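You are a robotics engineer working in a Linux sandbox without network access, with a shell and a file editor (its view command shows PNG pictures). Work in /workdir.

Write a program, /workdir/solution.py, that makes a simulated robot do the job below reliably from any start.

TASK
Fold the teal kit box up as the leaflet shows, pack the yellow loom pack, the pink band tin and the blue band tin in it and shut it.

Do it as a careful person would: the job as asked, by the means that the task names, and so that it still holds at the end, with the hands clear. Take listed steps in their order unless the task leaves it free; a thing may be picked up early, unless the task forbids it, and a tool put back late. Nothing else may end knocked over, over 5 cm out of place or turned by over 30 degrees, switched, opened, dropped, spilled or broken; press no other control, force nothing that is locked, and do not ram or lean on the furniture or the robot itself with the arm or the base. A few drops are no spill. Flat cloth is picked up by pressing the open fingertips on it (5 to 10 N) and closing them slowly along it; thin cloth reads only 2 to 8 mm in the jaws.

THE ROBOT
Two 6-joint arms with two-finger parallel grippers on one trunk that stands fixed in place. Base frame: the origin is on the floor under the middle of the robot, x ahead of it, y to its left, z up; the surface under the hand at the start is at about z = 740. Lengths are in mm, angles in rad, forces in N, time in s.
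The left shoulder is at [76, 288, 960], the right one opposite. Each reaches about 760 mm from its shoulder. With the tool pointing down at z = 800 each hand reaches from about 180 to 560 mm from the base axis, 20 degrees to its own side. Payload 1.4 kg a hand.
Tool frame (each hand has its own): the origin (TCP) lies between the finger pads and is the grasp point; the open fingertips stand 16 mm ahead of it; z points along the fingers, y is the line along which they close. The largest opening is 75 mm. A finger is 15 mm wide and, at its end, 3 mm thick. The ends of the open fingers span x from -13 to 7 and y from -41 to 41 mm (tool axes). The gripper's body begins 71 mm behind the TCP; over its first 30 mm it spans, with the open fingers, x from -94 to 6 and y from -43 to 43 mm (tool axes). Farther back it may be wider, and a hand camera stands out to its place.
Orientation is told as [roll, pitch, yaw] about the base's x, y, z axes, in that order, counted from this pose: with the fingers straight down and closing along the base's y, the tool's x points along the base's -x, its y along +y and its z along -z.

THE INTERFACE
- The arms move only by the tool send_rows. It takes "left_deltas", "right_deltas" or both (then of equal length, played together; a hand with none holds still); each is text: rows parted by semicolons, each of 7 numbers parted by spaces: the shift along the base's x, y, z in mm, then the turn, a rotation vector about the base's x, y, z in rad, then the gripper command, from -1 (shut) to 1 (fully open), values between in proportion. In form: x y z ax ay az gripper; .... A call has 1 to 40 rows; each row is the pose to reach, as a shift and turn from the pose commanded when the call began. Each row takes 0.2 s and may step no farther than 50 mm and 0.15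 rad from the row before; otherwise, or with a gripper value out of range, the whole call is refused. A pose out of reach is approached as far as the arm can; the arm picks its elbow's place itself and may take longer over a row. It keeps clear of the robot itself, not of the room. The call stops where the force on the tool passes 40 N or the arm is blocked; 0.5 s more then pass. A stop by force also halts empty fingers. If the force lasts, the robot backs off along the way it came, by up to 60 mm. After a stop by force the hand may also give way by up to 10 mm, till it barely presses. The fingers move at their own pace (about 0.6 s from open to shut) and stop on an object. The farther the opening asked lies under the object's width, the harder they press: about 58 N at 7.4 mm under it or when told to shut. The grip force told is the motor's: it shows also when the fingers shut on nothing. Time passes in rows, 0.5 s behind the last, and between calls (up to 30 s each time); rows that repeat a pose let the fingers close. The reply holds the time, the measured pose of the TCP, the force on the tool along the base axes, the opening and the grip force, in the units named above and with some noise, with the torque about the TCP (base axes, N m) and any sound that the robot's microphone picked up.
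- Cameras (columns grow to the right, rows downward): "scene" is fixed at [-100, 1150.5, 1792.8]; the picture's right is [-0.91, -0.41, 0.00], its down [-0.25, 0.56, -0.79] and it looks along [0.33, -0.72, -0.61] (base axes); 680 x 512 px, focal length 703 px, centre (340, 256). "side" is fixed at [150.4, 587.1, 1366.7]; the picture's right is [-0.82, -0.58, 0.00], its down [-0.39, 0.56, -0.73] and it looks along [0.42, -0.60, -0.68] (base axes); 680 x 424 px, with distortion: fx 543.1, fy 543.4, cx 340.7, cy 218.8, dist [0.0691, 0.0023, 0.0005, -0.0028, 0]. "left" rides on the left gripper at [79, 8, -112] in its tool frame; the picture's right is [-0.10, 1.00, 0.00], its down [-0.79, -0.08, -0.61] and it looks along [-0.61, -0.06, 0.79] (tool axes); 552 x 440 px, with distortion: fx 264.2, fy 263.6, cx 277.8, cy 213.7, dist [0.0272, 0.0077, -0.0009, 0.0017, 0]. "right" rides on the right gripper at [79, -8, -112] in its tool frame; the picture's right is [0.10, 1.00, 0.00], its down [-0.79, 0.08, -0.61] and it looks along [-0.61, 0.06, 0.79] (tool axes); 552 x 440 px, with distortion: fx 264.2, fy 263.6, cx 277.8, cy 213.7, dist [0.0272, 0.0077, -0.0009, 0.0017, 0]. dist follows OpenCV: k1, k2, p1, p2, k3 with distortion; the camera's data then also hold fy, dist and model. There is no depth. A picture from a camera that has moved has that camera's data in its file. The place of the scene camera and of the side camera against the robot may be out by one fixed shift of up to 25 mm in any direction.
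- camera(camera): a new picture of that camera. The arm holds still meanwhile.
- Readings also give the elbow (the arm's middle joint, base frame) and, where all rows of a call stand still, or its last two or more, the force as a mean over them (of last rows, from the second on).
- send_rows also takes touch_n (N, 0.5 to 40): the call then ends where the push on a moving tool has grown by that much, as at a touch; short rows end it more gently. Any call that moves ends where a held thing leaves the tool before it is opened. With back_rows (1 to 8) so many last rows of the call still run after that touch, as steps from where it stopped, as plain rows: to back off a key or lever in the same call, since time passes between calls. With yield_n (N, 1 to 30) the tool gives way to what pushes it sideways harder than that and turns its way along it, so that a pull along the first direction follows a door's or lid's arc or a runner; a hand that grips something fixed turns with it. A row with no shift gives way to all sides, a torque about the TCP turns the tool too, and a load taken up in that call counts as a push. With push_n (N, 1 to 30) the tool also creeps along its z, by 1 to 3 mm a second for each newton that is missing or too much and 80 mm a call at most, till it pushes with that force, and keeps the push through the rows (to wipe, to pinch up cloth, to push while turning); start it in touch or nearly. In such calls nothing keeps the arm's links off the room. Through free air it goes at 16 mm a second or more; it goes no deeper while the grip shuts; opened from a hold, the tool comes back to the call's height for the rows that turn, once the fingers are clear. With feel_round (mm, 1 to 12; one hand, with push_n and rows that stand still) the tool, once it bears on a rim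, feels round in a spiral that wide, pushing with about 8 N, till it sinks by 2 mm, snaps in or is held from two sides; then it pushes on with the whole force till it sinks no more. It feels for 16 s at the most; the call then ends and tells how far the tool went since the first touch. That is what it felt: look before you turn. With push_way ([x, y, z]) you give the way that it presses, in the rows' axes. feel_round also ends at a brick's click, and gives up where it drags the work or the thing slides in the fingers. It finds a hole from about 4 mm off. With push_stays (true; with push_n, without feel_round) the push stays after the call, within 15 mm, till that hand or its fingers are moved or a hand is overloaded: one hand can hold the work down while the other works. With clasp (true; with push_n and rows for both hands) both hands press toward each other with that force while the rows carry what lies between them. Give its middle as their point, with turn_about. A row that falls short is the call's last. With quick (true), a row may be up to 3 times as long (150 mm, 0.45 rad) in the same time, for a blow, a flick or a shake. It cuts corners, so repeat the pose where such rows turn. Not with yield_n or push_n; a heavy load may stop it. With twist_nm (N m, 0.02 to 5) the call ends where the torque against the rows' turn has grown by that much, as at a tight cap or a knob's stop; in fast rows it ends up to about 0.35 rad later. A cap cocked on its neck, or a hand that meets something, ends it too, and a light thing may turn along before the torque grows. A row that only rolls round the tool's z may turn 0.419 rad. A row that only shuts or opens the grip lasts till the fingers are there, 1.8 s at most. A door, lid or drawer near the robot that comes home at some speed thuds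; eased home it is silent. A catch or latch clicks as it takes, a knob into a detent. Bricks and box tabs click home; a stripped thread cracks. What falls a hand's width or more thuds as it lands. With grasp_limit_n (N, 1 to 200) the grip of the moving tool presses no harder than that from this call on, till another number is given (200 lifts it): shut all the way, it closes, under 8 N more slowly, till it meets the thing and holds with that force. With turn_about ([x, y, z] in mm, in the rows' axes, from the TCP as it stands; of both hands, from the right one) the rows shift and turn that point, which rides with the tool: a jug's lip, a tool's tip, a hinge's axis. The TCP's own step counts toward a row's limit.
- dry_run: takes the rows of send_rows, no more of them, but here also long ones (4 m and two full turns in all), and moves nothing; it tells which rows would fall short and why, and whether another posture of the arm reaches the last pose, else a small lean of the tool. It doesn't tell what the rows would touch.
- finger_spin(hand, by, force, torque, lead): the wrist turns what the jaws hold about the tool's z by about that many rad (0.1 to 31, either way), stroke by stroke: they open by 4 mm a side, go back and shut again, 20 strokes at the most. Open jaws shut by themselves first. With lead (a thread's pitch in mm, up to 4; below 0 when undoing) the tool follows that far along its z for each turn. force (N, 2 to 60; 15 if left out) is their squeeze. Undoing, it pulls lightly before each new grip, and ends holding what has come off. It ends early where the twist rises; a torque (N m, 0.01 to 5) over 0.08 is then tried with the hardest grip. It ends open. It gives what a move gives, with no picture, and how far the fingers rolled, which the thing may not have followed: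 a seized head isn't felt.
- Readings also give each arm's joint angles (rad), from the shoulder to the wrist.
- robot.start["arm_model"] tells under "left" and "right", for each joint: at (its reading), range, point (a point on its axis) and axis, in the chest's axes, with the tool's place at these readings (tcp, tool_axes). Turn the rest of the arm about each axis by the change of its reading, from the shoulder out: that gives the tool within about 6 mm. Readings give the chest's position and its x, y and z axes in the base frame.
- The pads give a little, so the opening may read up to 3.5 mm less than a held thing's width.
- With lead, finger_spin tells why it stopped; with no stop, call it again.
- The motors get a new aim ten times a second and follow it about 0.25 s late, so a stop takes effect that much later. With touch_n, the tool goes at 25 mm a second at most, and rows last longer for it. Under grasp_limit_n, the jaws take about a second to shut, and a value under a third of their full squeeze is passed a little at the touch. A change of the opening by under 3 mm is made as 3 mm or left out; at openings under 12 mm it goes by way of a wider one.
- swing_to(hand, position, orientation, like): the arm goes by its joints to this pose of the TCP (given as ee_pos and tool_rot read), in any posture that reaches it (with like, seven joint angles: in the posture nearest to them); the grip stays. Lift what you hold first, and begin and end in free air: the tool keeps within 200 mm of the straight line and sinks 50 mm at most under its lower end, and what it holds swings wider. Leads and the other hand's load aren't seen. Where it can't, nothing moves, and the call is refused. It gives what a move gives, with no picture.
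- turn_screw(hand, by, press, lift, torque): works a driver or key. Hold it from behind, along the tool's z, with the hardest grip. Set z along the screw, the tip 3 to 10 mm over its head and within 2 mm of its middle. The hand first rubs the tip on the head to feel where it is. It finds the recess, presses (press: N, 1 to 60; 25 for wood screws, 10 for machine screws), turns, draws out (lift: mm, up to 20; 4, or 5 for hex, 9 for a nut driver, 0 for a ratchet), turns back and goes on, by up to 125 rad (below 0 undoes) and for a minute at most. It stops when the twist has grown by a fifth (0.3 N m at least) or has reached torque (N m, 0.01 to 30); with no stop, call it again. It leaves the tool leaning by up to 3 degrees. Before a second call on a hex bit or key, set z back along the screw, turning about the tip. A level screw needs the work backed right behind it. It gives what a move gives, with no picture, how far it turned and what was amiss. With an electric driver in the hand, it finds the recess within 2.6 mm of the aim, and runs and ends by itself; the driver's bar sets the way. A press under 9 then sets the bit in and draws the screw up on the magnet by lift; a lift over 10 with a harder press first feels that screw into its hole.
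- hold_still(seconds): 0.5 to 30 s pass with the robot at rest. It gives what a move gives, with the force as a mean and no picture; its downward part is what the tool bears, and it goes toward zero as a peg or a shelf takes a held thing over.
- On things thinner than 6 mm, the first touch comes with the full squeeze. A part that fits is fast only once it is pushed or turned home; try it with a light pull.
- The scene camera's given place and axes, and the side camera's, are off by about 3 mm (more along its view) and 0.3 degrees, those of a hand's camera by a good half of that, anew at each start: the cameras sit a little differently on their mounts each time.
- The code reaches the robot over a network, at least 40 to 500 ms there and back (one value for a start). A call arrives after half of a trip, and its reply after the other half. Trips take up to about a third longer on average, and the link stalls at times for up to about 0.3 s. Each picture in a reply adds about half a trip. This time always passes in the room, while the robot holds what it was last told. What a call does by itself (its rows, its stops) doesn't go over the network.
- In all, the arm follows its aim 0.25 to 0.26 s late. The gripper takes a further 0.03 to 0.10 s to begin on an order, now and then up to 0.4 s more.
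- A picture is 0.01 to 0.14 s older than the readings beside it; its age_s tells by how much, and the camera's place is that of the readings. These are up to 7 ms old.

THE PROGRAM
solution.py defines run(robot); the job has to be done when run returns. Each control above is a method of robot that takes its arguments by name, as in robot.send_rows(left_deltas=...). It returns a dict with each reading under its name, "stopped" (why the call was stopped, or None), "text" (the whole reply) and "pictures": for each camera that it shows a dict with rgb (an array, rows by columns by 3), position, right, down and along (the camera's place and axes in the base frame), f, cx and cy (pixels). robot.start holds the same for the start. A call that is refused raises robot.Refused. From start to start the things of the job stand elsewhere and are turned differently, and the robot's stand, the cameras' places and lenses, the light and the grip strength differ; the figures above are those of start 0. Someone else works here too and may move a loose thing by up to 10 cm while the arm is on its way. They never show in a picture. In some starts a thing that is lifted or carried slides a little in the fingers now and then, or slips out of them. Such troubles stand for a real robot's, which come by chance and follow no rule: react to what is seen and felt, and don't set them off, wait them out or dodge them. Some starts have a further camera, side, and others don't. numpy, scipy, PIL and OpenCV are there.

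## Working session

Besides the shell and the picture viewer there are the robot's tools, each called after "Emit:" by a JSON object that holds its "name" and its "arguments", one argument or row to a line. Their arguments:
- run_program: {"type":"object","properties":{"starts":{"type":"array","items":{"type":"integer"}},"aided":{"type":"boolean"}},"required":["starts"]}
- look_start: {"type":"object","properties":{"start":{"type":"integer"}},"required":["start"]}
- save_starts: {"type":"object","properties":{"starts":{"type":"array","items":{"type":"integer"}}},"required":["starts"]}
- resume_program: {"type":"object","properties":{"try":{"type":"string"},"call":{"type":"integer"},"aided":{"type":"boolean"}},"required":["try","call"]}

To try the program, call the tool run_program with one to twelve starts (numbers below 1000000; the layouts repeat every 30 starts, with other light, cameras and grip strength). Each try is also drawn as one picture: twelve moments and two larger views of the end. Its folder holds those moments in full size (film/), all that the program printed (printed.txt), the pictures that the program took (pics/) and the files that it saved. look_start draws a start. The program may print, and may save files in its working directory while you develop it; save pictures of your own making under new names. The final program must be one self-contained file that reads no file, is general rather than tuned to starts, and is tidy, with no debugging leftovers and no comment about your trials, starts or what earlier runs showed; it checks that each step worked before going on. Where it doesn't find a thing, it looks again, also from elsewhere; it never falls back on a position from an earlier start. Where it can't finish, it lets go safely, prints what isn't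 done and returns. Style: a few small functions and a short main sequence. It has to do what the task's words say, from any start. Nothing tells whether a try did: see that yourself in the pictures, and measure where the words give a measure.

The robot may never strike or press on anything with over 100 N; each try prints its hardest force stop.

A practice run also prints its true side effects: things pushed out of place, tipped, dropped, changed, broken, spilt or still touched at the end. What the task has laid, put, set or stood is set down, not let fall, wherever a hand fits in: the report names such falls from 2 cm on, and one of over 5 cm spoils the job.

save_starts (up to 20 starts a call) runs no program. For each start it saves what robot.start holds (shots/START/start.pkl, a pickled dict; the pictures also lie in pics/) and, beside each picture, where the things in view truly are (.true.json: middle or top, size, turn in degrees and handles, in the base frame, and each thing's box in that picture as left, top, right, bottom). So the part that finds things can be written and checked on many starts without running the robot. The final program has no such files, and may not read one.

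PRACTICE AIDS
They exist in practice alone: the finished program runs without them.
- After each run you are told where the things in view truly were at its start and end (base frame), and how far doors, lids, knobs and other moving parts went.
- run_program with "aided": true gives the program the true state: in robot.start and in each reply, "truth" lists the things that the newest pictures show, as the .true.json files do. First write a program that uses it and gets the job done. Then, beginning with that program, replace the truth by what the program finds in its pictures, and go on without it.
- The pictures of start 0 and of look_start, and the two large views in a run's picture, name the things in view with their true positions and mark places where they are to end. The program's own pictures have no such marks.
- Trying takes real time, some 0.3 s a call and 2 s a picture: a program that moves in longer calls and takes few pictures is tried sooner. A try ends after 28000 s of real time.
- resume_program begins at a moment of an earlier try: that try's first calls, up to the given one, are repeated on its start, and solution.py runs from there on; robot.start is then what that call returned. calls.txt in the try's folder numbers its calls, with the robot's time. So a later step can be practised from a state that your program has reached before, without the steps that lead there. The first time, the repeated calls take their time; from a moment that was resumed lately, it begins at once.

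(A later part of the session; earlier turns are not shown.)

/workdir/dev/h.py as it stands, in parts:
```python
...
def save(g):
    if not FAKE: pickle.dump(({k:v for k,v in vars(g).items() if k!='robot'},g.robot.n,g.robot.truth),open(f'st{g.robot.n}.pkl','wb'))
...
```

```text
truly, at the end (base frame, mm): teal kit box middle [389.0, 75.0, 741.0], turned -93.0 degrees; yellow loom pack middle [387.0, 77.0, 752.0], turned 178.0 degrees; teal kit box inside top [393.0, 74.0, 742.0], turned -93.0 degrees; pink band tin middle [387.0, 124.0, 751.0], turned -95.0 degrees; blue band tin middle [386.0, 34.0, 751.0], turned -95.0 degrees; party goods board middle [395.0, -159.0, 744.0], turned 162.0 degrees; teal kit box right wall top middle [385.0, -9.0, 791.0], turned to 92.5 degrees (shut 90.0, open 0.0); teal kit box left wall top middle [393.0, 158.0, 791.0], turned to 94.7 degrees (shut 90.0, open 0.0); teal kit box left front ear middle [364.0, 160.0, 765.0], turned to 89.4 degrees (shut 90.0, open 0.0); teal kit box right front ear middle [355.0, -7.0, 765.0], turned to 89.4 degrees (shut 90.0, open 0.0); teal kit box right outer wall middle [385.0, -11.0, 766.0], turned to 89.5 degrees (shut 90.0, open 0.0); teal kit box left outer wall middle [394.0, 161.0, 766.0], turned to 89.5 degrees (shut 90.0, open 0.0); teal kit box right inner wall middle [385.0, -6.0, 766.0], turned to 86.7 degrees (shut 90.0, open 0.0); teal kit box right lid wing middle [384.0, -1.0, 771.0], turned to 94.7 degrees (shut 90.0, open 0.0); teal kit box left inner wall middle [393.0, 155.0, 766.0], turned to 84.5 degrees (shut 90.0, open 0.0); teal kit box left lid wing middle [392.0, 151.0, 771.0], turned to 94.4 degrees (shut 90.0, open 0.0)
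truly, parts that move: teal kit box front wall turns from 90 (shut) to 0 (open) degrees: 0 at the start, 0 to 93.1 on the way, 89.2 at the end; teal kit box left front ear turns from 90 (shut) to 0 (open) degrees: -0 at the start, -0 to 172 on the way, 89.4 at the end; teal kit box left outer wall turns from 90 (shut) to 0 (open) degrees: -0 at the start, -0.1 to 90.5 on the way, 89.5 at the end; teal kit box left wall top turns from 90 (shut) to 0 (open) degrees: 0 at the start, -0.4 to 100.7 on the way, 94.7 at the end; teal kit box back wall turns from 90 (shut) to 0 (open) degrees: -0 at the start, -0 to 161.6 on the way, 91.3 at the end; teal kit box left inner wall turns from 90 (shut) to 0 (open) degrees: 0 at the start, 0 to 104.6 on the way, 84.5 at the end; teal kit box left back ear turns from 90 (shut) to 0 (open) degrees: 0 at the start, -58.3 to 165.8 on the way, 89.4 at the end; teal kit box right front ear turns from 90 (shut) to 0 (open) degrees: -0 at the start, -0 to 172 on the way, 89.4 at the end

start 418: the program ran to its end; ended at 1033 s after 608 calls; force stops 0; side effects: none; picture: runs/161_start418/film.png
truly, at the start (base frame, mm): teal kit box middle [345.0, 31.0, 741.0], turned -56.0 degrees; yellow loom pack middle [364.0, -278.0, 758.0], turned 105.0 degrees; teal kit box inside top [349.0, 34.0, 742.0], turned -56.0 degrees; pink band tin middle [509.0, -238.0, 757.0], turned 105.0 degrees; blue band tin middle [436.0, -258.0, 757.0], turned 105.0 degrees; teal kit box front wall middle [282.0, -11.0, 741.0], turned to 0.0 degrees (shut 90.0, open 0.0); teal kit box left front ear middle [225.0, 77.0, 741.0], turned to -0.0 degrees (shut 90.0, open 0.0); teal kit box left outer wall middle [283.0, 123.0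, 741.0], turned to -0.0 degrees (shut 90.0, open 0.0); teal kit box left wall top middle [268.0, 146.0, 741.0], turned to -0.0 degrees (shut 90.0, open 0.0); teal kit box right front ear middle [342.0, -98.0, 741.0], turned to -0.0 degrees (shut 90.0, open 0.0); teal kit box back wall middle [408.0, 74.0, 741.0], turned to -0.0 degrees (shut 90.0, open 0.0); teal kit box right outer wall middle [407.0, -61.0, 741.0], turned to -0.0 degrees (shut 90.0, open 0.0); teal kit box left inner wall middle [253.0, 168.0, 741.0], turned to -0.0 degrees (shut 90.0, open 0.0); teal kit box left back ear middle [348.0, 160.0, 741.0], turned to 0.0 degrees (shut 90.0, open 0.0); teal kit box right wall top middle [422.0, -84.0, 741.0], turned to -0.0 degrees (shut 90.0, open 0.0); party goods board middle [436.0, -258.0, 744.0], turned 105.0 degrees
truly, at the end (base frame, mm): teal kit box middle [392.0, 58.0, 741.0], turned -93.0 degrees; yellow loom pack middle [386.0, 57.0, 752.0], turned 178.0 degrees; teal kit box inside top [396.0, 58.0, 742.0], turned -93.0 degrees; pink band tin middle [389.0, 102.0, 751.0], turned -136.0 degrees; blue band tin middle [389.0, 14.0, 751.0], turned -136.0 degrees; party goods board middle [436.0, -258.0, 744.0], turned 105.0 degrees; teal kit box right wall top middle [387.0, -26.0, 791.0], turned to 93.8 degrees (shut 90.0, open 0.0); teal kit box left wall top middle [397.0, 142.0, 791.0], turned to 95.1 degrees (shut 90.0, open 0.0); teal kit box left front ear middle [368.0, 143.0, 765.0], turned to 89.4 degrees (shut 90.0, open 0.0); teal kit box right front ear middle [358.0, -24.0, 765.0], turned to 89.4 degrees (shut 90.0, open 0.0); teal kit box right outer wall middle [387.0, -28.0, 766.0], turned to 89.5 degrees (shut 90.0, open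 0.0); teal kit box left outer wall middle [397.0, 144.0, 766.0], turned to 89.5 degrees (shut 90.0, open 0.0); teal kit box right inner wall middle [387.0, -23.0, 766.0], turned to 85.4 degrees (shut 90.0, open 0.0); teal kit box right lid wing middle [387.0, -18.0, 771.0], turned to 94.4 degrees (shut 90.0, open 0.0); teal kit box left inner wall middle [397.0, 139.0, 766.0], turned to 84.0 degrees (shut 90.0, open 0.0); teal kit box left lid wing middle [396.0, 133.0, 771.0], turned to 95.9 degrees (shut 90.0, open 0.0)
truly, parts that move: teal kit box front wall turns from 90 (shut) to 0 (open) degrees: 0 at the start, -0.1 to 93.6 on the way, 89.3 at the end; teal kit box left front ear turns from 90 (shut) to 0 (open) degrees: -0 at the start, -0 to 172 on the way, 89.4 at the end; teal kit box left outer wall turns from 90 (shut) to 0 (open) degrees: -0 at the start, -0.1 to 90.5 on the way, 89.5 at the end; teal kit box left wall top turns from 90 (shut) to 0 (open) degrees: -0 at the start, -0.2 to 100.8 on the way, 95.1 at the end; teal kit box right front ear turns from 90 (shut) to 0 (open) degrees: -0 at the start, -0 to 172 on the way, 89.4 at the end; teal kit box back wall turns from 90 (shut) to 0 (open) degrees: -0 at the start, -0 to 160 on the way, 91.2 at the end; teal kit box right outer wall turns from 90 (shut) to 0 (open) degrees: -0 at the start, -0 to 90.5 on the way, 89.5 at the end; teal kit box left inner wall turns from 90 (shut) to 0 (open) degrees: -0 at the start, -0 to 102.4 on the way, 84 at the end

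start 419: the program ran to its end; ended at 835 s after 590 calls; force stops 0; side effects: none; picture: runs/161_start419/film.png
truly, at the start (base frame, mm): teal kit box middle [345.0, 20.0, 741.0], turned -99.0 degrees; yellow loom pack middle [407.0, -291.0, 758.0], turned -46.0 degrees; teal kit box inside top [349.0, 19.0, 742.0], turned -99.0 degrees; pink band tin middle [300.0, -395.0, 757.0], turned -46.0 degrees; blue band tin middle [353.0, -343.0, 757.0], turned -46.0 degrees; teal kit box right front ear middle [255.0, -72.0, 741.0], turned to -0.0 degrees (shut 90.0, open 0.0); teal kit box front wall middle [270.0, 32.0, 741.0], turned to 0.0 degrees (shut 90.0, open 0.0); teal kit box right outer wall middle [327.0, -90.0, 741.0], turned to -0.0 degrees (shut 90.0, open 0.0); party goods board middle [353.0, -343.0, 744.0], turned -46.0 degrees; teal kit box right wall top middle [323.0, -117.0, 741.0], turned to -0.0 degrees (shut 90.0, open 0.0); teal kit box right inner wall middle [319.0, -143.0, 741.0], turned to -0.0 degrees (shut 90.0, open 0.0); teal kit box right back ear middle [402.0, -96.0, 741.0], turned to 0.0 degrees (shut 90.0, open 0.0); teal kit box back wall middle [420.0, 8.0, 741.0], turned to -0.0 degrees (shut 90.0, open 0.0); teal kit box left front ear middle [288.0, 136.0, 741.0], turned to -0.0 degrees (shut 90.0, open 0.0); teal kit box left outer wall middle [362.0, 130.0, 741.0], turned to -0.0 degrees (shut 90.0, open 0.0); teal kit box left wall top middle [366.0, 157.0, 741.0], turned to -0.0 degrees (shut 90.0, open 0.0)
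truly, at the end (base frame, mm): teal kit box middle [394.0, 59.0, 741.0], turned -94.0 degrees; yellow loom pack middle [388.0, 61.0, 752.0], turned -2.0 degrees; teal kit box inside top [398.0, 59.0, 742.0], turned -94.0 degrees; pink band tin middle [389.0, 107.0, 751.0], turned 117.0 degrees; blue band tin middle [390.0, 15.0, 751.0], turned 100.0 degrees; teal kit box right wall top middle [388.0, -24.0, 791.0], turned to 91.5 degrees (shut 90.0, open 0.0); party goods board middle [353.0, -343.0, 744.0], turned -46.0 degrees; teal kit box left wall top middle [400.0, 143.0, 791.0], turned to 95.0 degrees (shut 90.0, open 0.0); teal kit box left front ear middle [371.0, 145.0, 765.0], turned to 89.4 degrees (shut 90.0, open 0.0); teal kit box right front ear middle [359.0, -22.0, 765.0], turned to 89.4 degrees (shut 90.0, open 0.0); teal kit box right outer wall middle [388.0, -27.0, 766.0], turned to 89.5 degrees (shut 90.0, open 0.0); teal kit box left outer wall middle [400.0, 145.0, 766.0], turned to 89.5 degrees (shut 90.0, open 0.0); teal kit box right inner wall middle [389.0, -21.0, 767.0], turned to 87.7 degrees (shut 90.0, open 0.0); teal kit box right lid wing middle [388.0, -17.0, 771.0], turned to 93.8 degrees (shut 90.0, open 0.0); teal kit box left lid wing middle [398.0, 136.0, 771.0], turned to 92.2 degrees (shut 90.0, open 0.0); teal kit box left inner wall middle [400.0, 140.0, 766.0], turned to 84.1 degrees (shut 90.0, open 0.0)
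truly, parts that move: teal kit box right front ear turns from 90 (shut) to 0 (open) degrees: -0 at the start, -0 to 172 on the way, 89.4 at the end; teal kit box front wall turns from 90 (shut) to 0 (open) degrees: 0 at the start, 0 to 90.7 on the way, 89.2 at the end; teal kit box right outer wall turns from 90 (shut) to 0 (open) degrees: -0 at the start, -0 to 90.5 on the way, 89.5 at the end; teal kit box right wall top turns from 90 (shut) to 0 (open) degrees: -0 at the start, -0.4 to 101.9 on the way, 91.5 at the end; teal kit box right inner wall turns from 90 (shut) to 0 (open) degrees: -0 at the start, -0 to 104.4 on the way, 87.7 at the end; teal kit box right back ear turns from 90 (shut) to 0 (open) degrees: 0 at the start, -45.4 to 171.9 on the way, 89.5 at the end; teal kit box back wall turns from 90 (shut) to 0 (open) degrees: -0 at the start, -0 to 157.9 on the way, 91.3 at the end; teal kit box left front ear turns from 90 (shut) to 0 (open) degrees: -0 at the start, -0 to 172 on the way, 89.4 at the end

start 420: the program ran to its end; ended at 856 s after 713 calls; force stops 0; side effects: none; picture: runs/161_start420/film.png
truly, at the start (base frame, mm): teal kit box middle [397.0, 58.0, 741.0], turned -69.0 degrees; yellow loom pack middle [430.0, -267.0, 759.0], turned -157.0 degrees; teal kit box inside top [401.0, 59.0, 742.0], turned -69.0 degrees; pink band tin middle [371.0, -130.0, 759.0], turned -157.0 degrees; blue band tin middle [401.0, -199.0, 759.0], turned -157.0 degrees; party goods board middle [401.0, -198.0, 745.0], turned -157.0 degrees; teal kit box left front ear middle [290.0, 129.0, 741.0], turned to 0.0 degrees (shut 90.0, open 0.0); teal kit box front wall middle [326.0, 31.0, 741.0], turned to 0.0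 degrees (shut 90.0, open 0.0); teal kit box right front ear middle [365.0, -67.0, 741.0], turned to -0.1 degrees (shut 90.0, open 0.0); teal kit box left outer wall middle [357.0, 161.0, 741.0], turned to -0.0 degrees (shut 90.0, open 0.0); teal kit box right inner wall middle [456.0, -96.0, 741.0], turned to -0.0 degrees (shut 90.0, open 0.0); teal kit box left wall top middle [347.0, 187.0, 741.0], turned to 0.0 degrees (shut 90.0, open 0.0); teal kit box right wall top middle [446.0, -71.0, 741.0], turned to -0.0 degrees (shut 90.0, open 0.0); teal kit box left inner wall middle [338.0, 212.0, 741.0], turned to 0.0 degrees (shut 90.0, open 0.0); teal kit box right outer wall middle [437.0, -46.0, 741.0], turned to -0.1 degrees (shut 90.0, open 0.0); teal kit box left back ear middle [429.0, 183.0, 741.0], turned to 0.0 degrees (shut 90.0, open 0.0)
truly, at the end (base frame, mm): teal kit box middle [462.0, 81.0, 741.0], turned -70.0 degrees; yellow loom pack middle [459.0, 76.0, 752.0], turned -161.0 degrees; teal kit box inside top [466.0, 83.0, 742.0], turned -70.0 degrees; pink band tin middle [440.0, 121.0, 751.0], turned -32.0 degrees; blue band tin middle [471.0, 32.0, 751.0], turned -19.0 degrees; party goods board middle [400.0, -198.0, 744.0], turned -156.0 degrees; teal kit box left lid wing middle [436.0, 154.0, 813.0], turned to 90.7 degrees (shut 90.0, open 0.0); teal kit box left wall top middle [433.0, 160.0, 791.0], turned to 92.9 degrees (shut 90.0, open 0.0); teal kit box left front ear middle [406.0, 150.0, 764.0], turned to 89.4 degrees (shut 90.0, open 0.0); teal kit box left outer wall middle [432.0, 162.0, 766.0], turned to 89.5 degrees (shut 90.0, open 0.0); teal kit box left inner wall middle [434.0, 157.0, 766.0], turned to 86.3 degrees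 (shut 90.0, open 0.0); teal kit box left back ear middle [460.0, 170.0, 764.0], turned to 89.4 degrees (shut 90.0, open 0.0); teal kit box right front ear middle [463.0, -7.0, 764.0], turned to 89.4 degrees (shut 90.0, open 0.0); teal kit box right lid wing middle [489.0, 10.0, 813.0], turned to 93.6 degrees (shut 90.0, open 0.0); teal kit box tuck flap middle [423.0, 67.0, 850.0], turned to 71.3 degrees (shut 90.0, open 0.0); teal kit box right wall top middle [490.0, 3.0, 791.0], turned to 91.7 degrees (shut 90.0, open 0.0)
truly, parts that move: teal kit box left front ear turns from 90 (shut) to 0 (open) degrees: 0 at the start, 0 to 172 on the way, 89.4 at the end; teal kit box front wall turns from 90 (shut) to 0 (open) degrees: 0 at the start, 0 to 91.6 on the way, 90.6 at the end; teal kit box right front ear turns from 90 (shut) to 0 (open) degrees: -0.1 at the start, -0.1 to 172 on the way, 89.4 at the end; teal kit box left outer wall turns from 90 (shut) to 0 (open) degrees: -0 at the start, -0.1 to 90.5 on the way, 89.5 at the end; teal kit box right inner wall turns from 90 (shut) to 0 (open) degrees: -0 at the start, -0 to 105.6 on the way, 87.5 at the end; teal kit box left wall top turns from 90 (shut) to 0 (open) degrees: 0 at the start, -0.3 to 100.4 on the way, 92.9 at the end; teal kit box right wall top turns from 90 (shut) to 0 (open) degrees: -0 at the start, -0.3 to 100.4 on the way, 91.7 at the end; teal kit box left inner wall turns from 90 (shut) to 0 (open) degrees: 0 at the start, 0 to 101.5 on the way, 86.3 at the end
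Trying to shut the lid: the fold stands at 49 degrees
Trying to shut the lid: the fold stands at 47 degrees
Trying to shut the lid: the right hand cannot reach far enough
Trying to shut the lid: the right hand cannot reach far enough
Not done: shut the lid

start 421: the program ran to its end; ended at 786 s after 599 calls; force stops 0; side effects: none; picture: runs/161_start421/film.png
truly, at the start (base frame, mm): teal kit box middle [444.0, 160.0, 741.0], turned -109.0 degrees; yellow loom pack middle [568.0, -207.0, 758.0], turned -97.0 degrees; teal kit box inside top [448.0, 159.0, 742.0], turned -109.0 degrees; pink band tin middle [419.0, -190.0, 757.0], turned -97.0 degrees; blue band tin middle [494.0, -198.0, 757.0], turned -97.0 degrees; teal kit box right front ear middle [340.0, 84.0, 741.0], turned to -0.0 degrees (shut 90.0, open 0.0); teal kit box right outer wall middle [409.0, 55.0, 741.0], turned to -0.0 degrees (shut 90.0, open 0.0); teal kit box front wall middle [372.0, 184.0, 741.0], turned to 0.0 degrees (shut 90.0, open 0.0); teal kit box right wall top middle [400.0, 29.0, 741.0], turned to -0.0 degrees (shut 90.0, open 0.0); teal kit box right inner wall middle [392.0, 3.0, 741.0], turned to -0.0 degrees (shut 90.0, open 0.0); teal kit box right back ear middle [481.0, 36.0, 741.0], turned to 0.0 degrees (shut 90.0, open 0.0); teal kit box back wall middle [516.0, 136.0, 741.0], turned to -0.0 degrees (shut 90.0, open 0.0); teal kit box left front ear middle [407.0, 283.0, 741.0], turned to -0.0 degrees (shut 90.0, open 0.0); teal kit box left outer wall middle [479.0, 265.0, 741.0], turned to -0.0 degrees (shut 90.0, open 0.0); teal kit box right lid wing middle [558.0, 21.0, 741.0], turned to 0.0 degrees (shut 90.0, open 0.0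); teal kit box left wall top middle [488.0, 291.0, 741.0], turned to -0.0 degrees (shut 90.0, open 0.0)
truly, at the end (base frame, mm): teal kit box middle [405.0, 62.0, 741.0], turned -92.0 degrees; yellow loom pack middle [403.0, 60.0, 752.0], turned 178.0 degrees; teal kit box inside top [409.0, 61.0, 742.0], turned -92.0 degrees; pink band tin middle [403.0, 108.0, 751.0], turned 24.0 degrees; blue band tin middle [401.0, 14.0, 751.0], turned 22.0 degrees; teal kit box right wall top middle [401.0, -22.0, 791.0], turned to 90.9 degrees (shut 90.0, open 0.0); teal kit box left wall top middle [408.0, 145.0, 791.0], turned to 95.2 degrees (shut 90.0, open 0.0); teal kit box right front ear middle [372.0, -21.0, 765.0], turned to 89.4 degrees (shut 90.0, open 0.0); teal kit box left front ear middle [379.0, 146.0, 765.0], turned to 89.4 degrees (shut 90.0, open 0.0); teal kit box right outer wall middle [401.0, -24.0, 766.0], turned to 89.5 degrees (shut 90.0, open 0.0); party goods board middle [494.0, -199.0, 744.0], turned -97.0 degrees; teal kit box left outer wall middle [409.0, 148.0, 766.0], turned to 89.5 degrees (shut 90.0, open 0.0); teal kit box right inner wall middle [401.0, -19.0, 767.0], turned to 88.3 degrees (shut 90.0, open 0.0); teal kit box right lid wing middle [401.0, -14.0, 771.0], turned to 94.1 degrees (shut 90.0, open 0.0); teal kit box left inner wall middle [408.0, 142.0, 766.0], turned to 83.9 degrees (shut 90.0, open 0.0); teal kit box left lid wing middle [407.0, 138.0, 771.0], turned to 93.2 degrees (shut 90.0, open 0.0)
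truly, parts that move: teal kit box right front ear turns from 90 (shut) to 0 (open) degrees: -0 at the start, -0 to 172 on the way, 89.4 at the end; teal kit box right outer wall turns from 90 (shut) to 0 (open) degrees: -0 at the start, -0 to 90.5 on the way, 89.5 at the end; teal kit box front wall turns from 90 (shut) to 0 (open) degrees: 0 at the start, 0 to 93.4 on the way, 89.3 at the end; teal kit box right wall top turns from 90 (shut) to 0 (open) degrees: -0 at the start, -0.4 to 100.4 on the way, 90.9 at the end; teal kit box right inner wall turns from 90 (shut) to 0 (open) degrees: -0 at the start, -0 to 105 on the way, 88.3 at the end; teal kit box right back ear turns from 90 (shut) to 0 (open) degrees: 0 at the start, -39.8 to 172 on the way, 89.4 at the end; teal kit box back wall turns from 90 (shut) to 0 (open) degrees: -0 at the start, -0 to 156.6 on the way, 91.1 at the end; teal kit box left front ear turns from 90 (shut) to 0 (open) degrees: -0 at the start, -0 to 172 on the way, 89.4 at the end

start 422: the program ran to its end; ended at 903 s after 584 calls; force stops 0; side effects: none; picture: runs/161_start422/film.png
truly, at the start (base frame, mm): teal kit box middle [277.0, 108.0, 741.0], turned -106.0 degrees; yellow loom pack middle [504.0, -254.0, 758.0], turned -99.0 degrees; teal kit box inside top [281.0, 107.0, 742.0], turned -106.0 degrees; pink band tin middle [356.0, -231.0, 757.0], turned -99.0 degrees; blue band tin middle [430.0, -243.0, 757.0], turned -99.0 degrees; teal kit box right outer wall middle [246.0, 2.0, 741.0], turned to -0.0 degrees (shut 90.0, open 0.0); teal kit box front wall middle [204.0, 130.0, 741.0], turned to 0.0 degrees (shut 90.0, open 0.0); teal kit box back wall middle [350.0, 87.0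, 741.0], turned to -0.0 degrees (shut 90.0, open 0.0); teal kit box right front ear middle [176.0, 28.0, 741.0], turned to -0.0 degrees (shut 90.0, open 0.0); teal kit box right wall top middle [239.0, -24.0, 741.0], turned to -0.0 degrees (shut 90.0, open 0.0); teal kit box right back ear middle [319.0, -13.0, 741.0], turned to 0.0 degrees (shut 90.0, open 0.0); teal kit box right inner wall middle [231.0, -50.0, 741.0], turned to -0.0 degrees (shut 90.0, open 0.0); teal kit box left outer wall middle [308.0, 215.0, 741.0], turned to -0.0 degrees (shut 90.0, open 0.0); teal kit box left front ear middle [235.0, 230.0, 741.0], turned to -0.0 degrees (shut 90.0, open 0.0); party goods board middle [430.0, -243.0, 744.0], turned -99.0 degrees; teal kit box lid middle [422.0, 66.0, 741.0], turned to -0.0 degrees (shut 90.0, open 0.0)
truly, at the end (base frame, mm): teal kit box middle [402.0, 57.0, 741.0], turned -93.0 degrees; yellow loom pack middle [399.0, 57.0, 752.0], turned -2.0 degrees; teal kit box inside top [406.0, 56.0, 742.0], turned -93.0 degrees; pink band tin middle [400.0, 102.0, 751.0], turned 20.0 degrees; blue band tin middle [400.0, 11.0, 751.0], turned 19.0 degrees; party goods board middle [430.0, -243.0, 744.0], turned -99.0 degrees; teal kit box right wall top middle [397.0, -27.0, 791.0], turned to 93.6 degrees (shut 90.0, open 0.0); teal kit box left wall top middle [407.0, 140.0, 791.0], turned to 95.2 degrees (shut 90.0, open 0.0); teal kit box right front ear middle [368.0, -25.0, 765.0], turned to 89.4 degrees (shut 90.0, open 0.0); teal kit box left front ear middle [378.0, 142.0, 765.0], turned to 89.4 degrees (shut 90.0, open 0.0); teal kit box right outer wall middle [397.0, -29.0, 766.0], turned to 89.5 degrees (shut 90.0, open 0.0);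 teal kit box right inner wall middle [398.0, -24.0, 766.0], turned to 85.5 degrees (shut 90.0, open 0.0); teal kit box right lid wing middle [397.0, -19.0, 771.0], turned to 93.6 degrees (shut 90.0, open 0.0); teal kit box left outer wall middle [407.0, 143.0, 766.0], turned to 89.5 degrees (shut 90.0, open 0.0); teal kit box left inner wall middle [407.0, 137.0, 766.0], turned to 83.9 degrees (shut 90.0, open 0.0); teal kit box left lid wing middle [406.0, 133.0, 771.0], turned to 93.6 degrees (shut 90.0, open 0.0)
truly, parts that move: teal kit box right outer wall turns from 90 (shut) to 0 (open) degrees: -0 at the start, -0 to 90.5 on the way, 89.5 at the end; teal kit box front wall turns from 90 (shut) to 0 (open) degrees: 0 at the start, 0 to 93.5 on the way, 89.3 at the end; teal kit box back wall turns from 90 (shut) to 0 (open) degrees: -0 at the start, -0 to 156.1 on the way, 91.2 at the end; teal kit box right front ear turns from 90 (shut) to 0 (open) degrees: -0 at the start, -0 to 172 on the way, 89.4 at the end; teal kit box right wall top turns from 90 (shut) to 0 (open) degrees: -0 at the start, -0.4 to 100.6 on the way, 93.6 at the end; teal kit box right back ear turns from 90 (shut) to 0 (open) degrees: 0 at the start, -37.6 to 172 on the way, 89.5 at the end; teal kit box right inner wall turns from 90 (shut) to 0 (open) degrees: -0 at the start, -0 to 104.8 on the way, 85.5 at the end; teal kit box left outer wall turns from 90 (shut) to 0 (open) degrees: -0 at the start, -0 to 90.5 on the way, 89.5 at the end

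start 423: the program ran to its end; ended at 858 s after 622 calls; force stops 0; side effects: none; picture: runs/161_start423/film.png
truly, at the start (base frame, mm): teal kit box middle [405.0, -4.0, 741.0], turned -71.0 degrees; yellow loom pack middle [502.0, -392.0, 758.0], turned -152.0 degrees; teal kit box inside top [409.0, -3.0, 742.0], turned -71.0 degrees; pink band tin middle [431.0, -260.0, 757.0], turned -152.0 degrees; blue band tin middle [466.0, -326.0, 757.0], turned -152.0 degrees; teal kit box left front ear middle [300.0, 72.0, 741.0], turned to -0.0 degrees (shut 90.0, open 0.0); teal kit box front wall middle [333.0, -28.0, 741.0], turned to 0.0 degrees (shut 90.0, open 0.0); teal kit box left outer wall middle [369.0, 101.0, 741.0], turned to -0.0 degrees (shut 90.0, open 0.0); teal kit box left wall top middle [360.0, 127.0, 741.0], turned to -0.0 degrees (shut 90.0, open 0.0); teal kit box left inner wall middle [352.0, 152.0, 741.0], turned to -0.0 degrees (shut 90.0, open 0.0); teal kit box right front ear middle [368.0, -127.0, 741.0], turned to -0.0 degrees (shut 90.0, open 0.0); teal kit box left back ear middle [441.0, 120.0, 741.0], turned to 0.0 degrees (shut 90.0, open 0.0); party goods board middle [466.0, -326.0, 744.0], turned -152.0 degrees; teal kit box back wall middle [477.0, 21.0, 741.0], turned to -0.0 degrees (shut 90.0, open 0.0); teal kit box right outer wall middle [440.0, -109.0, 741.0], turned to -0.0 degrees (shut 90.0, open 0.0); teal kit box right inner wall middle [458.0, -160.0, 741.0], turned to -0.0 degrees (shut 90.0, open 0.0)
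truly, at the end (base frame, mm): teal kit box middle [393.0, 60.0, 741.0], turned -94.0 degrees; yellow loom pack middle [391.0, 68.0, 752.0], turned -179.0 degrees; teal kit box inside top [397.0, 60.0, 742.0], turned -94.0 degrees; pink band tin middle [394.0, 115.0, 751.0], turned -37.0 degrees; blue band tin middle [391.0, 23.0, 751.0], turned -19.0 degrees; teal kit box right wall top middle [387.0, -24.0, 791.0], turned to 90.8 degrees (shut 90.0, open 0.0); teal kit box left wall top middle [399.0, 143.0, 791.0], turned to 92.4 degrees (shut 90.0, open 0.0); teal kit box left front ear middle [370.0, 145.0, 765.0], turned to 89.4 degrees (shut 90.0, open 0.0); teal kit box right front ear middle [358.0, -21.0, 765.0], turned to 89.4 degrees (shut 90.0, open 0.0); teal kit box right outer wall middle [387.0, -26.0, 766.0], turned to 89.5 degrees (shut 90.0, open 0.0); teal kit box left outer wall middle [399.0, 146.0, 766.0], turned to 89.5 degrees (shut 90.0, open 0.0); teal kit box right inner wall middle [387.0, -21.0, 767.0], turned to 88.3 degrees (shut 90.0, open 0.0); teal kit box right lid wing middle [386.0, -16.0, 771.0], turned to 94.4 degrees (shut 90.0, open 0.0); teal kit box left lid wing middle [398.0, 138.0, 771.0], turned to 88.8 degrees (shut 90.0, open 0.0); teal kit box left inner wall middle [399.0, 140.0, 767.0], turned to 86.8 degrees (shut 90.0, open 0.0); teal kit box right back ear middle [415.0, -26.0, 764.0], turned to 89.4 degrees (shut 90.0, open 0.0)
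truly, parts that move: teal kit box left front ear turns from 90 (shut) to 0 (open) degrees: -0 at the start, -0 to 172 on the way, 89.4 at the end; teal kit box front wall turns from 90 (shut) to 0 (open) degrees: 0 at the start, 0 to 92.8 on the way, 89.4 at the end; teal kit box left outer wall turns from 90 (shut) to 0 (open) degrees: -0 at the start, -0 to 90.5 on the way, 89.5 at the end; teal kit box left wall top turns from 90 (shut) to 0 (open) degrees: -0 at the start, -0.3 to 100.3 on the way, 92.4 at the end; teal kit box left inner wall turns from 90 (shut) to 0 (open) degrees: -0 at the start, -0 to 105.2 on the way, 86.8 at the end; teal kit box right front ear turns from 90 (shut) to 0 (open) degrees: -0 at the start, -0 to 172 on the way, 89.4 at the end; teal kit box left back ear turns from 90 (shut) to 0 (open) degrees: 0 at the start, -52.4 to 165.9 on the way, 89.4 at the end; teal kit box back wall turns from 90 (shut) to 0 (open) degrees: -0 at the start, -0 to 159.8 on the way, 91.1 at the end
```

View /workdir/runs/161_start420/film.png

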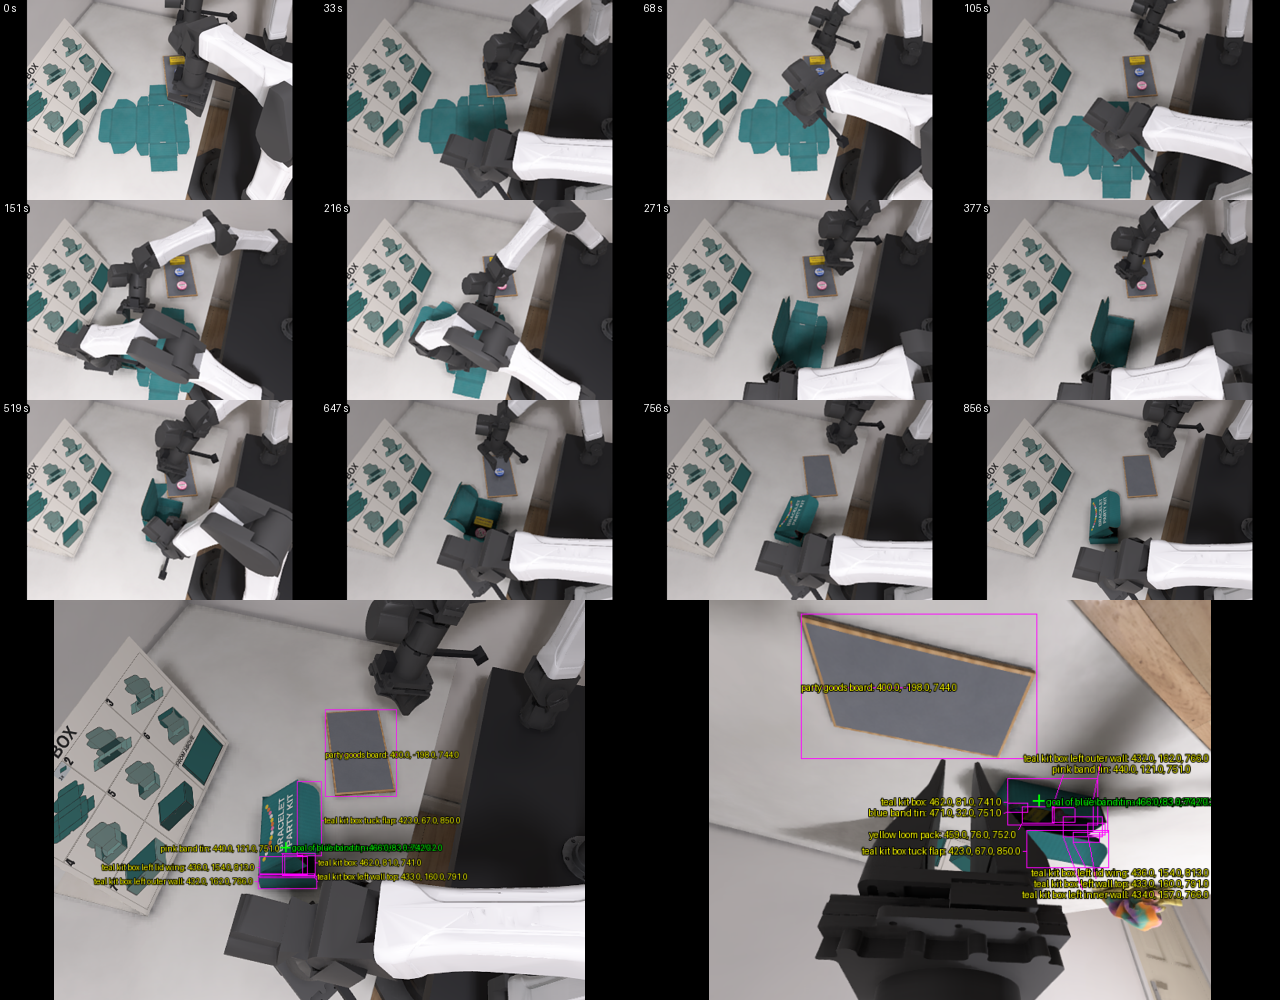

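```bash
cd /workdir; ls runs/161_start420 runs/161_start420/film; ls runs/161_start420/pics | tail -60; cat src/g_lid.py
```

```text
runs/161_start420:
calls.txt
film
film.png
pics
printed.txt
solution.py

runs/161_start420/film:
00_0s.png
01_33s.png
02_68s.png
03_105s.png
04_151s.png
05_216s.png
06_271s.png
07_377s.png
08_519s.png
09_647s.png
10_756s.png
11_856s.png
267_left.json
267_left.png
290_right.json
290_right.png
304_right.json
304_right.png
355_right.json
355_right.png
369_left.json
369_left.png
382_left.json
382_left.png
434_left.json
434_left.png
474_right.json
474_right.png
477_right.json
477_right.png
482_right.json
482_right.png
498_right.json
498_right.png
511_right.json
511_right.png
514_right.json
514_right.png
519_right.json
519_right.png
535_right.json
535_right.png
548_right.json
548_right.png
551_right.json
551_right.png
556_right.json
556_right.png
572_right.json
572_right.png
585_right.json
585_right.png
591_left.json
591_left.png
604_right.json
604_right.png
641_right.json
641_right.png
653_left.json
653_left.png
665_right.json
665_right.png
700_right.json
700_right.png
712_left.json
712_left.png
723_right.json
723_right.png
740_left.json
740_left.png
752_right.json
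752_right.png


# ---------------------------------------------------------------- the lid

def lid_frame(lid):
    """z runs up the lid from its crease, y out of its outer face; at 0 it is upright, at 90 shut."""
    return shift(0, 51, 50.75) @ rx(lid)


def tuck_frame(lid, tuck):
    return lid_frame(lid) @ shift(0, 0, 99.6) @ rx(tuck)


def turn_wing(rig, side):
    """Pinches a wing that stands out and turns it forward."""
    def held(angle):
        return shift(77.2, 51) @ rz(-angle) @ hand(26, 0, 112, 90, np.interp(angle, (0, 135), (30, 20)))

    start = held(rig.folds.get(("wing", side), 0))
    rig.move(side, (back(start, 70), 45, FREE), start, (start, 0), step=20, wait=2)
    if not 0.5 < rig.arms[side].opening < 3:
        raise Trouble("a wing is not between the fingers")
    rig.move(side, *map(held, (20, 45, 70, 90, 115, 135, 115, 90, 72)), (held(72), 30), back(held(72), 60))
    rig.folds["wing", side] = 70


def crease_wing(rig, side):
    """Squeezes a wing against the lid, from where it springs back to square; tells whether both were felt."""
    def jaws(x, width, ahead=25):
        return hand(77.2 + x, 51 - ahead + width / 2, 105, 90, 45), width

    rig.move(side, (*jaws(75, 45), FREE), step=25, wait=0)
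    rig.move(side, jaws(25, 45), jaws(0, 45), jaws(-12, 45, 22), jaws(-22, 45, 16))
    rig.move(side, jaws(-22, 3, 3.5), step=6, wait=2)
    caught = 3.9 < rig.arms[side].opening < 8
    rig.move(side, jaws(-22, 45), jaws(25, 45), jaws(75, 45), wait=0)
    rig.folds["wing", side] = 92
    return caught


def fold_tuck(rig):
    """Pinches the tuck flap and turns it while it leads the lid back, where that stays open."""
    def held(lid, tuck):
        return tuck_frame(lid, tuck) @ hand(42, 0, 24, 90, 20)

    rig.move(RIGHT, (shift(110) @ held(0, 28), 70, FREE), held(0, 28), (held(0, 28), 0), step=20, wait=2)
    if not 0.5 < rig.arms[RIGHT].opening < 3:
        raise Trouble("the tuck flap is not between the fingers")
    rig.move(RIGHT, *[held(-90 * share, 28 + 112 * share) for share in np.linspace(0, 1, 8)[1:]])
    rig.move(RIGHT, held(-75, 117), held(-60, 95), held(-45, 72), (held(-45, 72), 30), back(held(-45, 72), 50))
    rig.folds["tuck"] = 70


def behind_lid(lid, width, lean, depth=22, push=FREE, out=42):
    """The right hand astride the lid's end, its rear fingertip on the lid so far under the tuck flap's crease."""
    tip = lid_frame(lid) @ shift(32, 1, 99.6) @ rx(max(lean - lid, 0)) @ shift(0, 0, -depth)
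    return shift(*tip[:3, 3]) @ rx(lean) @ hand(0, -width / 2, 0, 90, out), width, push


def squeezing(lid, tuck, push=FREE):
    """The fingertips hold the lid and the tuck flap at these angles."""
    half = (180 - tuck) / 2
    return behind_lid(lid, 47 * sin(half) + 1.5, min(lid - half, 42), 21, push)


def catch_tuck(rig):
    """Pushes the lid forward from where it rests and takes it and the tuck flap between the fingertips.
    The flap is bent before it can meet the hand that holds the box."""
    rest = np.clip(rig.folds["lid"], -48, 20 if rig.holder else 52)

    def push(lid, along=0):
        return rx(lid)[:3, :3] @ (0, -np.interp(lid - rest, (0, 25, 65), (0, 1.4, 2.2)), -along)

    def pushing(lid, width=70):
        lean, depth, out = (np.interp(lid, (-44, -15, 20, 52), values)
                            for values in ((13, 8, -29, -5), (9, 14, 11, 18), (29, 32, 42, 42)))
        return behind_lid(lid, width, lean, depth, push(lid), out)

    start = shift(0, np.interp(rest, (-44, 0, 52), (18, 12, 6))) @ pushing(rest)[0]
    rig.move(RIGHT, (shift(110, 0, 45) @ start, 70, FREE), back(start, 50), start, step=20)
    lid = max(rest, 20)
    rig.move(RIGHT, *map(pushing, np.linspace(rest, lid, 7)))
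    rig.move(RIGHT, pushing(lid, 38), step=6, wait=2)
    for least, tuck, along in ((22, 95, 2), (28, 115, 3), (35, 135, 3)):
        lid = max(rest, least)
        rig.move(RIGHT, squeezing(lid, tuck, push(lid, along if rig.holder else 1)), step=6, wait=2)
    if rig.arms[RIGHT].opening > 25:
        raise Trouble("the tuck flap stands edgewise between the fingers")
    return lid


def shut_lid(rig):
    """Leads the tuck flap behind the front wall; the front finger then rises clear while the rear one presses on.
    The push is steep, since the box is no longer held and would slide."""
    rest, down = rig.folds["lid"], np.array([0, 0, -1.0])
    lid = catch_tuck(rig)
    force = np.interp(rest, (0, 50), (2.8, 1.5))
    rig.move(RIGHT, squeezing(lid, 135, force * (down + (0, -0.25, 0))), wait=0)
    let_go(rig)
    for lid in np.arange(54, 88, 2.5):
        rig.move(RIGHT, squeezing(lid, 135, force * down), step=8)
        if rig.tip(RIGHT)[2, 3] < 73:
            break
    rig.move(RIGHT, behind_lid(lid + 3, 26, 20, 23, force * down), behind_lid(lid + 7, 34, 0, 25, force * down),
             *[behind_lid(90, 34, -6, 28, force * down) for force in (4, 8)], step=6)
    rig.folds.update(lid=88, tuck=102)
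    rig.move(RIGHT, behind_lid(90, 34, -6, 28), shift(z=60) @ behind_lid(90, 34, 10, 28)[0], wait=0)


def press_lid(rig):
    """Presses the lid home near its front edge, once the tuck flap is in."""
    home = on_card(shift(12, -36, 50.75) @ hand(0, 0, 0, 0, 10, 15), 20)
    rig.move(RIGHT, (shift(z=60) @ home, 20, FREE), shift(z=36) @ home, step=30, wait=0)
    rig.move(RIGHT, (shift(z=22) @ home, None, (0, 0, -1.5)), home, (home, None, (0, 0, -10)), step=6)
    if rig.tip(RIGHT)[2, 3] - home[2, 3] > 7:
        raise Trouble("the lid does not go down")
    rig.folds.update(lid=88, tuck=102)
    lift_off(rig, RIGHT)
```

```bash
cd /workdir/runs/161_start420 && python3 - <<'E'
from PIL import Image
n=['585_right','604_right','641_right','653_left','665_right','700_right','712_left','723_right']
W=Image.new('RGB',(552*3,440*3))
for i,k in enumerate(n): W.paste(Image.open(f'pics/{k}.png'),(552*(i%3),440*(i//3)))
W.paste(Image.open('film/10_756s.png').resize((552,416)),(552*2,880))
W.save('/tmp/m.png')
E
head -c 1500 calls.txt; echo; sed -n '590,720p' calls.txt | cut -c1-220
```

```text
1 0.9 s dry_run
2 2.9 s send_rows
3 3.0 s dry_run
4 5.1 s send_rows
5 5.2 s camera
6 5.8 s dry_run
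7 7.7 s send_rows
8 7.8 s camera
9 8.2 s dry_run
10 10.8 s send_rows
11 10.8 s camera
12 11.3 s dry_run
13 14.3 s send_rows
14 14.3 s camera
15 14.8 s dry_run
16 17.1 s send_rows
17 17.2 s camera
18 17.6 s dry_run
19 19.8 s send_rows
20 19.9 s camera
21 20.3 s dry_run
22 23.1 s send_rows
23 23.1 s camera
24 23.5 s dry_run
25 25.5 s send_rows
26 25.6 s camera
27 25.9 s dry_run
28 28.3 s send_rows
29 28.4 s camera
30 28.9 s dry_run
31 31.2 s send_rows
32 31.3 s dry_run
33 33.5 s send_rows
34 33.5 s camera
35 34.0 s dry_run
36 36.0 s send_rows
37 36.0 s camera
38 36.4 s dry_run
39 39.0 s send_rows
40 39.0 s camera
41 39.5 s dry_run
42 42.4 s send_rows
43 42.5 s camera
44 42.9 s dry_run
45 45.3 s send_rows
46 45.3 s camera
47 45.8 s dry_run
48 48.0 s send_rows
49 48.0 s camera
50 48.4 s dry_run
51 51.2 s send_rows
52 51.2 s camera
53 51.6 s dry_run
54 53.6 s send_rows
55 53.6 s camera
56 54.1 s dry_run
57 56.5 s send_rows
58 56.5 s camera
59 57.0 s dry_run
60 59.4 s send_rows
61 59.5 s dry_run
62 61.6 s send_rows
63 61.7 s camera
64 62.3 s dry_run
65 64.5 s send_rows
66 64.5 s camera
67 65.1 s dry_run
68 67.5 s send_rows
69 67.6 s dry_run
70 69.4 s send_rows
71 69.5 s dry_run
72 72.3 s send_rows
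73 72.3 s dry_run
74 75.1 s send_rows
75 75.2 s dry_run
76 78.2 s send_rows
77 78.2 s dry_run
78 81.0 s send_rows
79 81.1 s dry_run
80 82.6 s send_rows
81 82.7 s dry_run
82 85.5 s send_rows

590 741.6 s dry_run
591 743.2 s send_rows
592 743.2 s dry_run
593 744.8 s send_rows
594 744.9 s dry_run
595 746.6 s send_rows
596 746.7 s dry_run
597 748.2 s send_rows
598 748.3 s dry_run
599 750.5 s send_rows
600 751.2 s swing_to
601 751.3 s camera
602 752.6 s dry_run
603 754.4 s send_rows
604 754.4 s dry_run
605 756.0 s send_rows
606 756.1 s dry_run
607 757.6 s send_rows
608 757.7 s dry_run
609 759.5 s send_rows
610 759.5 s dry_run
611 761.7 s send_rows
612 761.9 s camera
613 762.7 s dry_run
614 764.2 s send_rows
615 764.3 s dry_run
616 768.1 s send_rows
617 768.1 s dry_run
618 770.3 s send_rows
619 770.4 s dry_run
620 772.0 s send_rows
621 772.0 s dry_run
622 773.6 s send_rows
623 773.6 s dry_run
624 775.5 s send_rows
625 775.6 s dry_run
626 777.0 s send_rows
627 777.0 s dry_run
628 777.8 s send_rows
629 777.8 s dry_run
630 778.8 s send_rows
631 778.9 s dry_run
632 779.9 s send_rows
633 779.9 s dry_run
634 780.9 s send_rows
635 781.0 s dry_run
636 781.9 s send_rows
637 782.0 s dry_run
638 783.0 s send_rows
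639 783.0 s dry_run
640 786.6 s send_rows
641 786.7 s dry_run
642 789.1 s send_rows
643 789.1 s dry_run
644 789.9 s send_rows
645 790.0 s dry_run
646 793.5 s send_rows
647 793.6 s camera
648 795.3 s dry_run
649 796.9 s send_rows
650 796.9 s dry_run
651 798.3 s send_rows
652 798.4 s dry_run
653 800.5 s send_rows
654 800.6 s dry_run
655 802.9 s send_rows
656 802.9 s dry_run
657 805.1 s send_rows
658 805.1 s camera
659 806.6 s dry_run
660 808.1 s send_rows
661 808.2 s dry_run
662 809.6 s send_rows
663 809.6 s dry_run
664 812.0 s send_rows
665 812.1 s dry_run
666 814.3 s send_rows
667 814.3 s dry_run
668 816.5 s send_rows
669 816.5 s camera
670 817.3 s dry_run
671 819.5 s send_rows
672 819.5 s dry_run
673 820.7 s send_rows
674 820.8 s dry_run
675 822.5 s send_rows
676 822.6 s dry_run
677 824.2 s send_rows
678 824.2 s dry_run
679 825.6 s send_rows
680 825.7 s dry_run
681 826.9 s send_rows
682 826.9 s dry_run
683 829.1 s send_rows
684 829.2 s dry_run
685 831.3 s send_rows
686 831.4 s camera
687 832.7 s dry_run
688 834.3 s send_rows
689 834.4 s dry_run
690 835.8 s send_rows
691 835.8 s dry_run
692 838.2 s send_rows
693 838.3 s dry_run
694 840.4 s send_rows
695 840.5 s dry_run
696 842.7 s send_rows
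697 842.8 s camera
698 843.5 s dry_run
699 845.8 s send_rows
700 845.9 s dry_run
701 847.1 s send_rows
702 847.1 s dry_run
703 848.9 s send_rows
704 849.0 s dry_run
705 850.5 s send_rows
706 850.6 s dry_run
707 852.0 s send_rows
708 852.0 s dry_run
709 853.2 s send_rows
710 853.3 s dry_run
711 855.5 s send_rows
712 855.5 s dry_run
713 856.3 s send_rows
```

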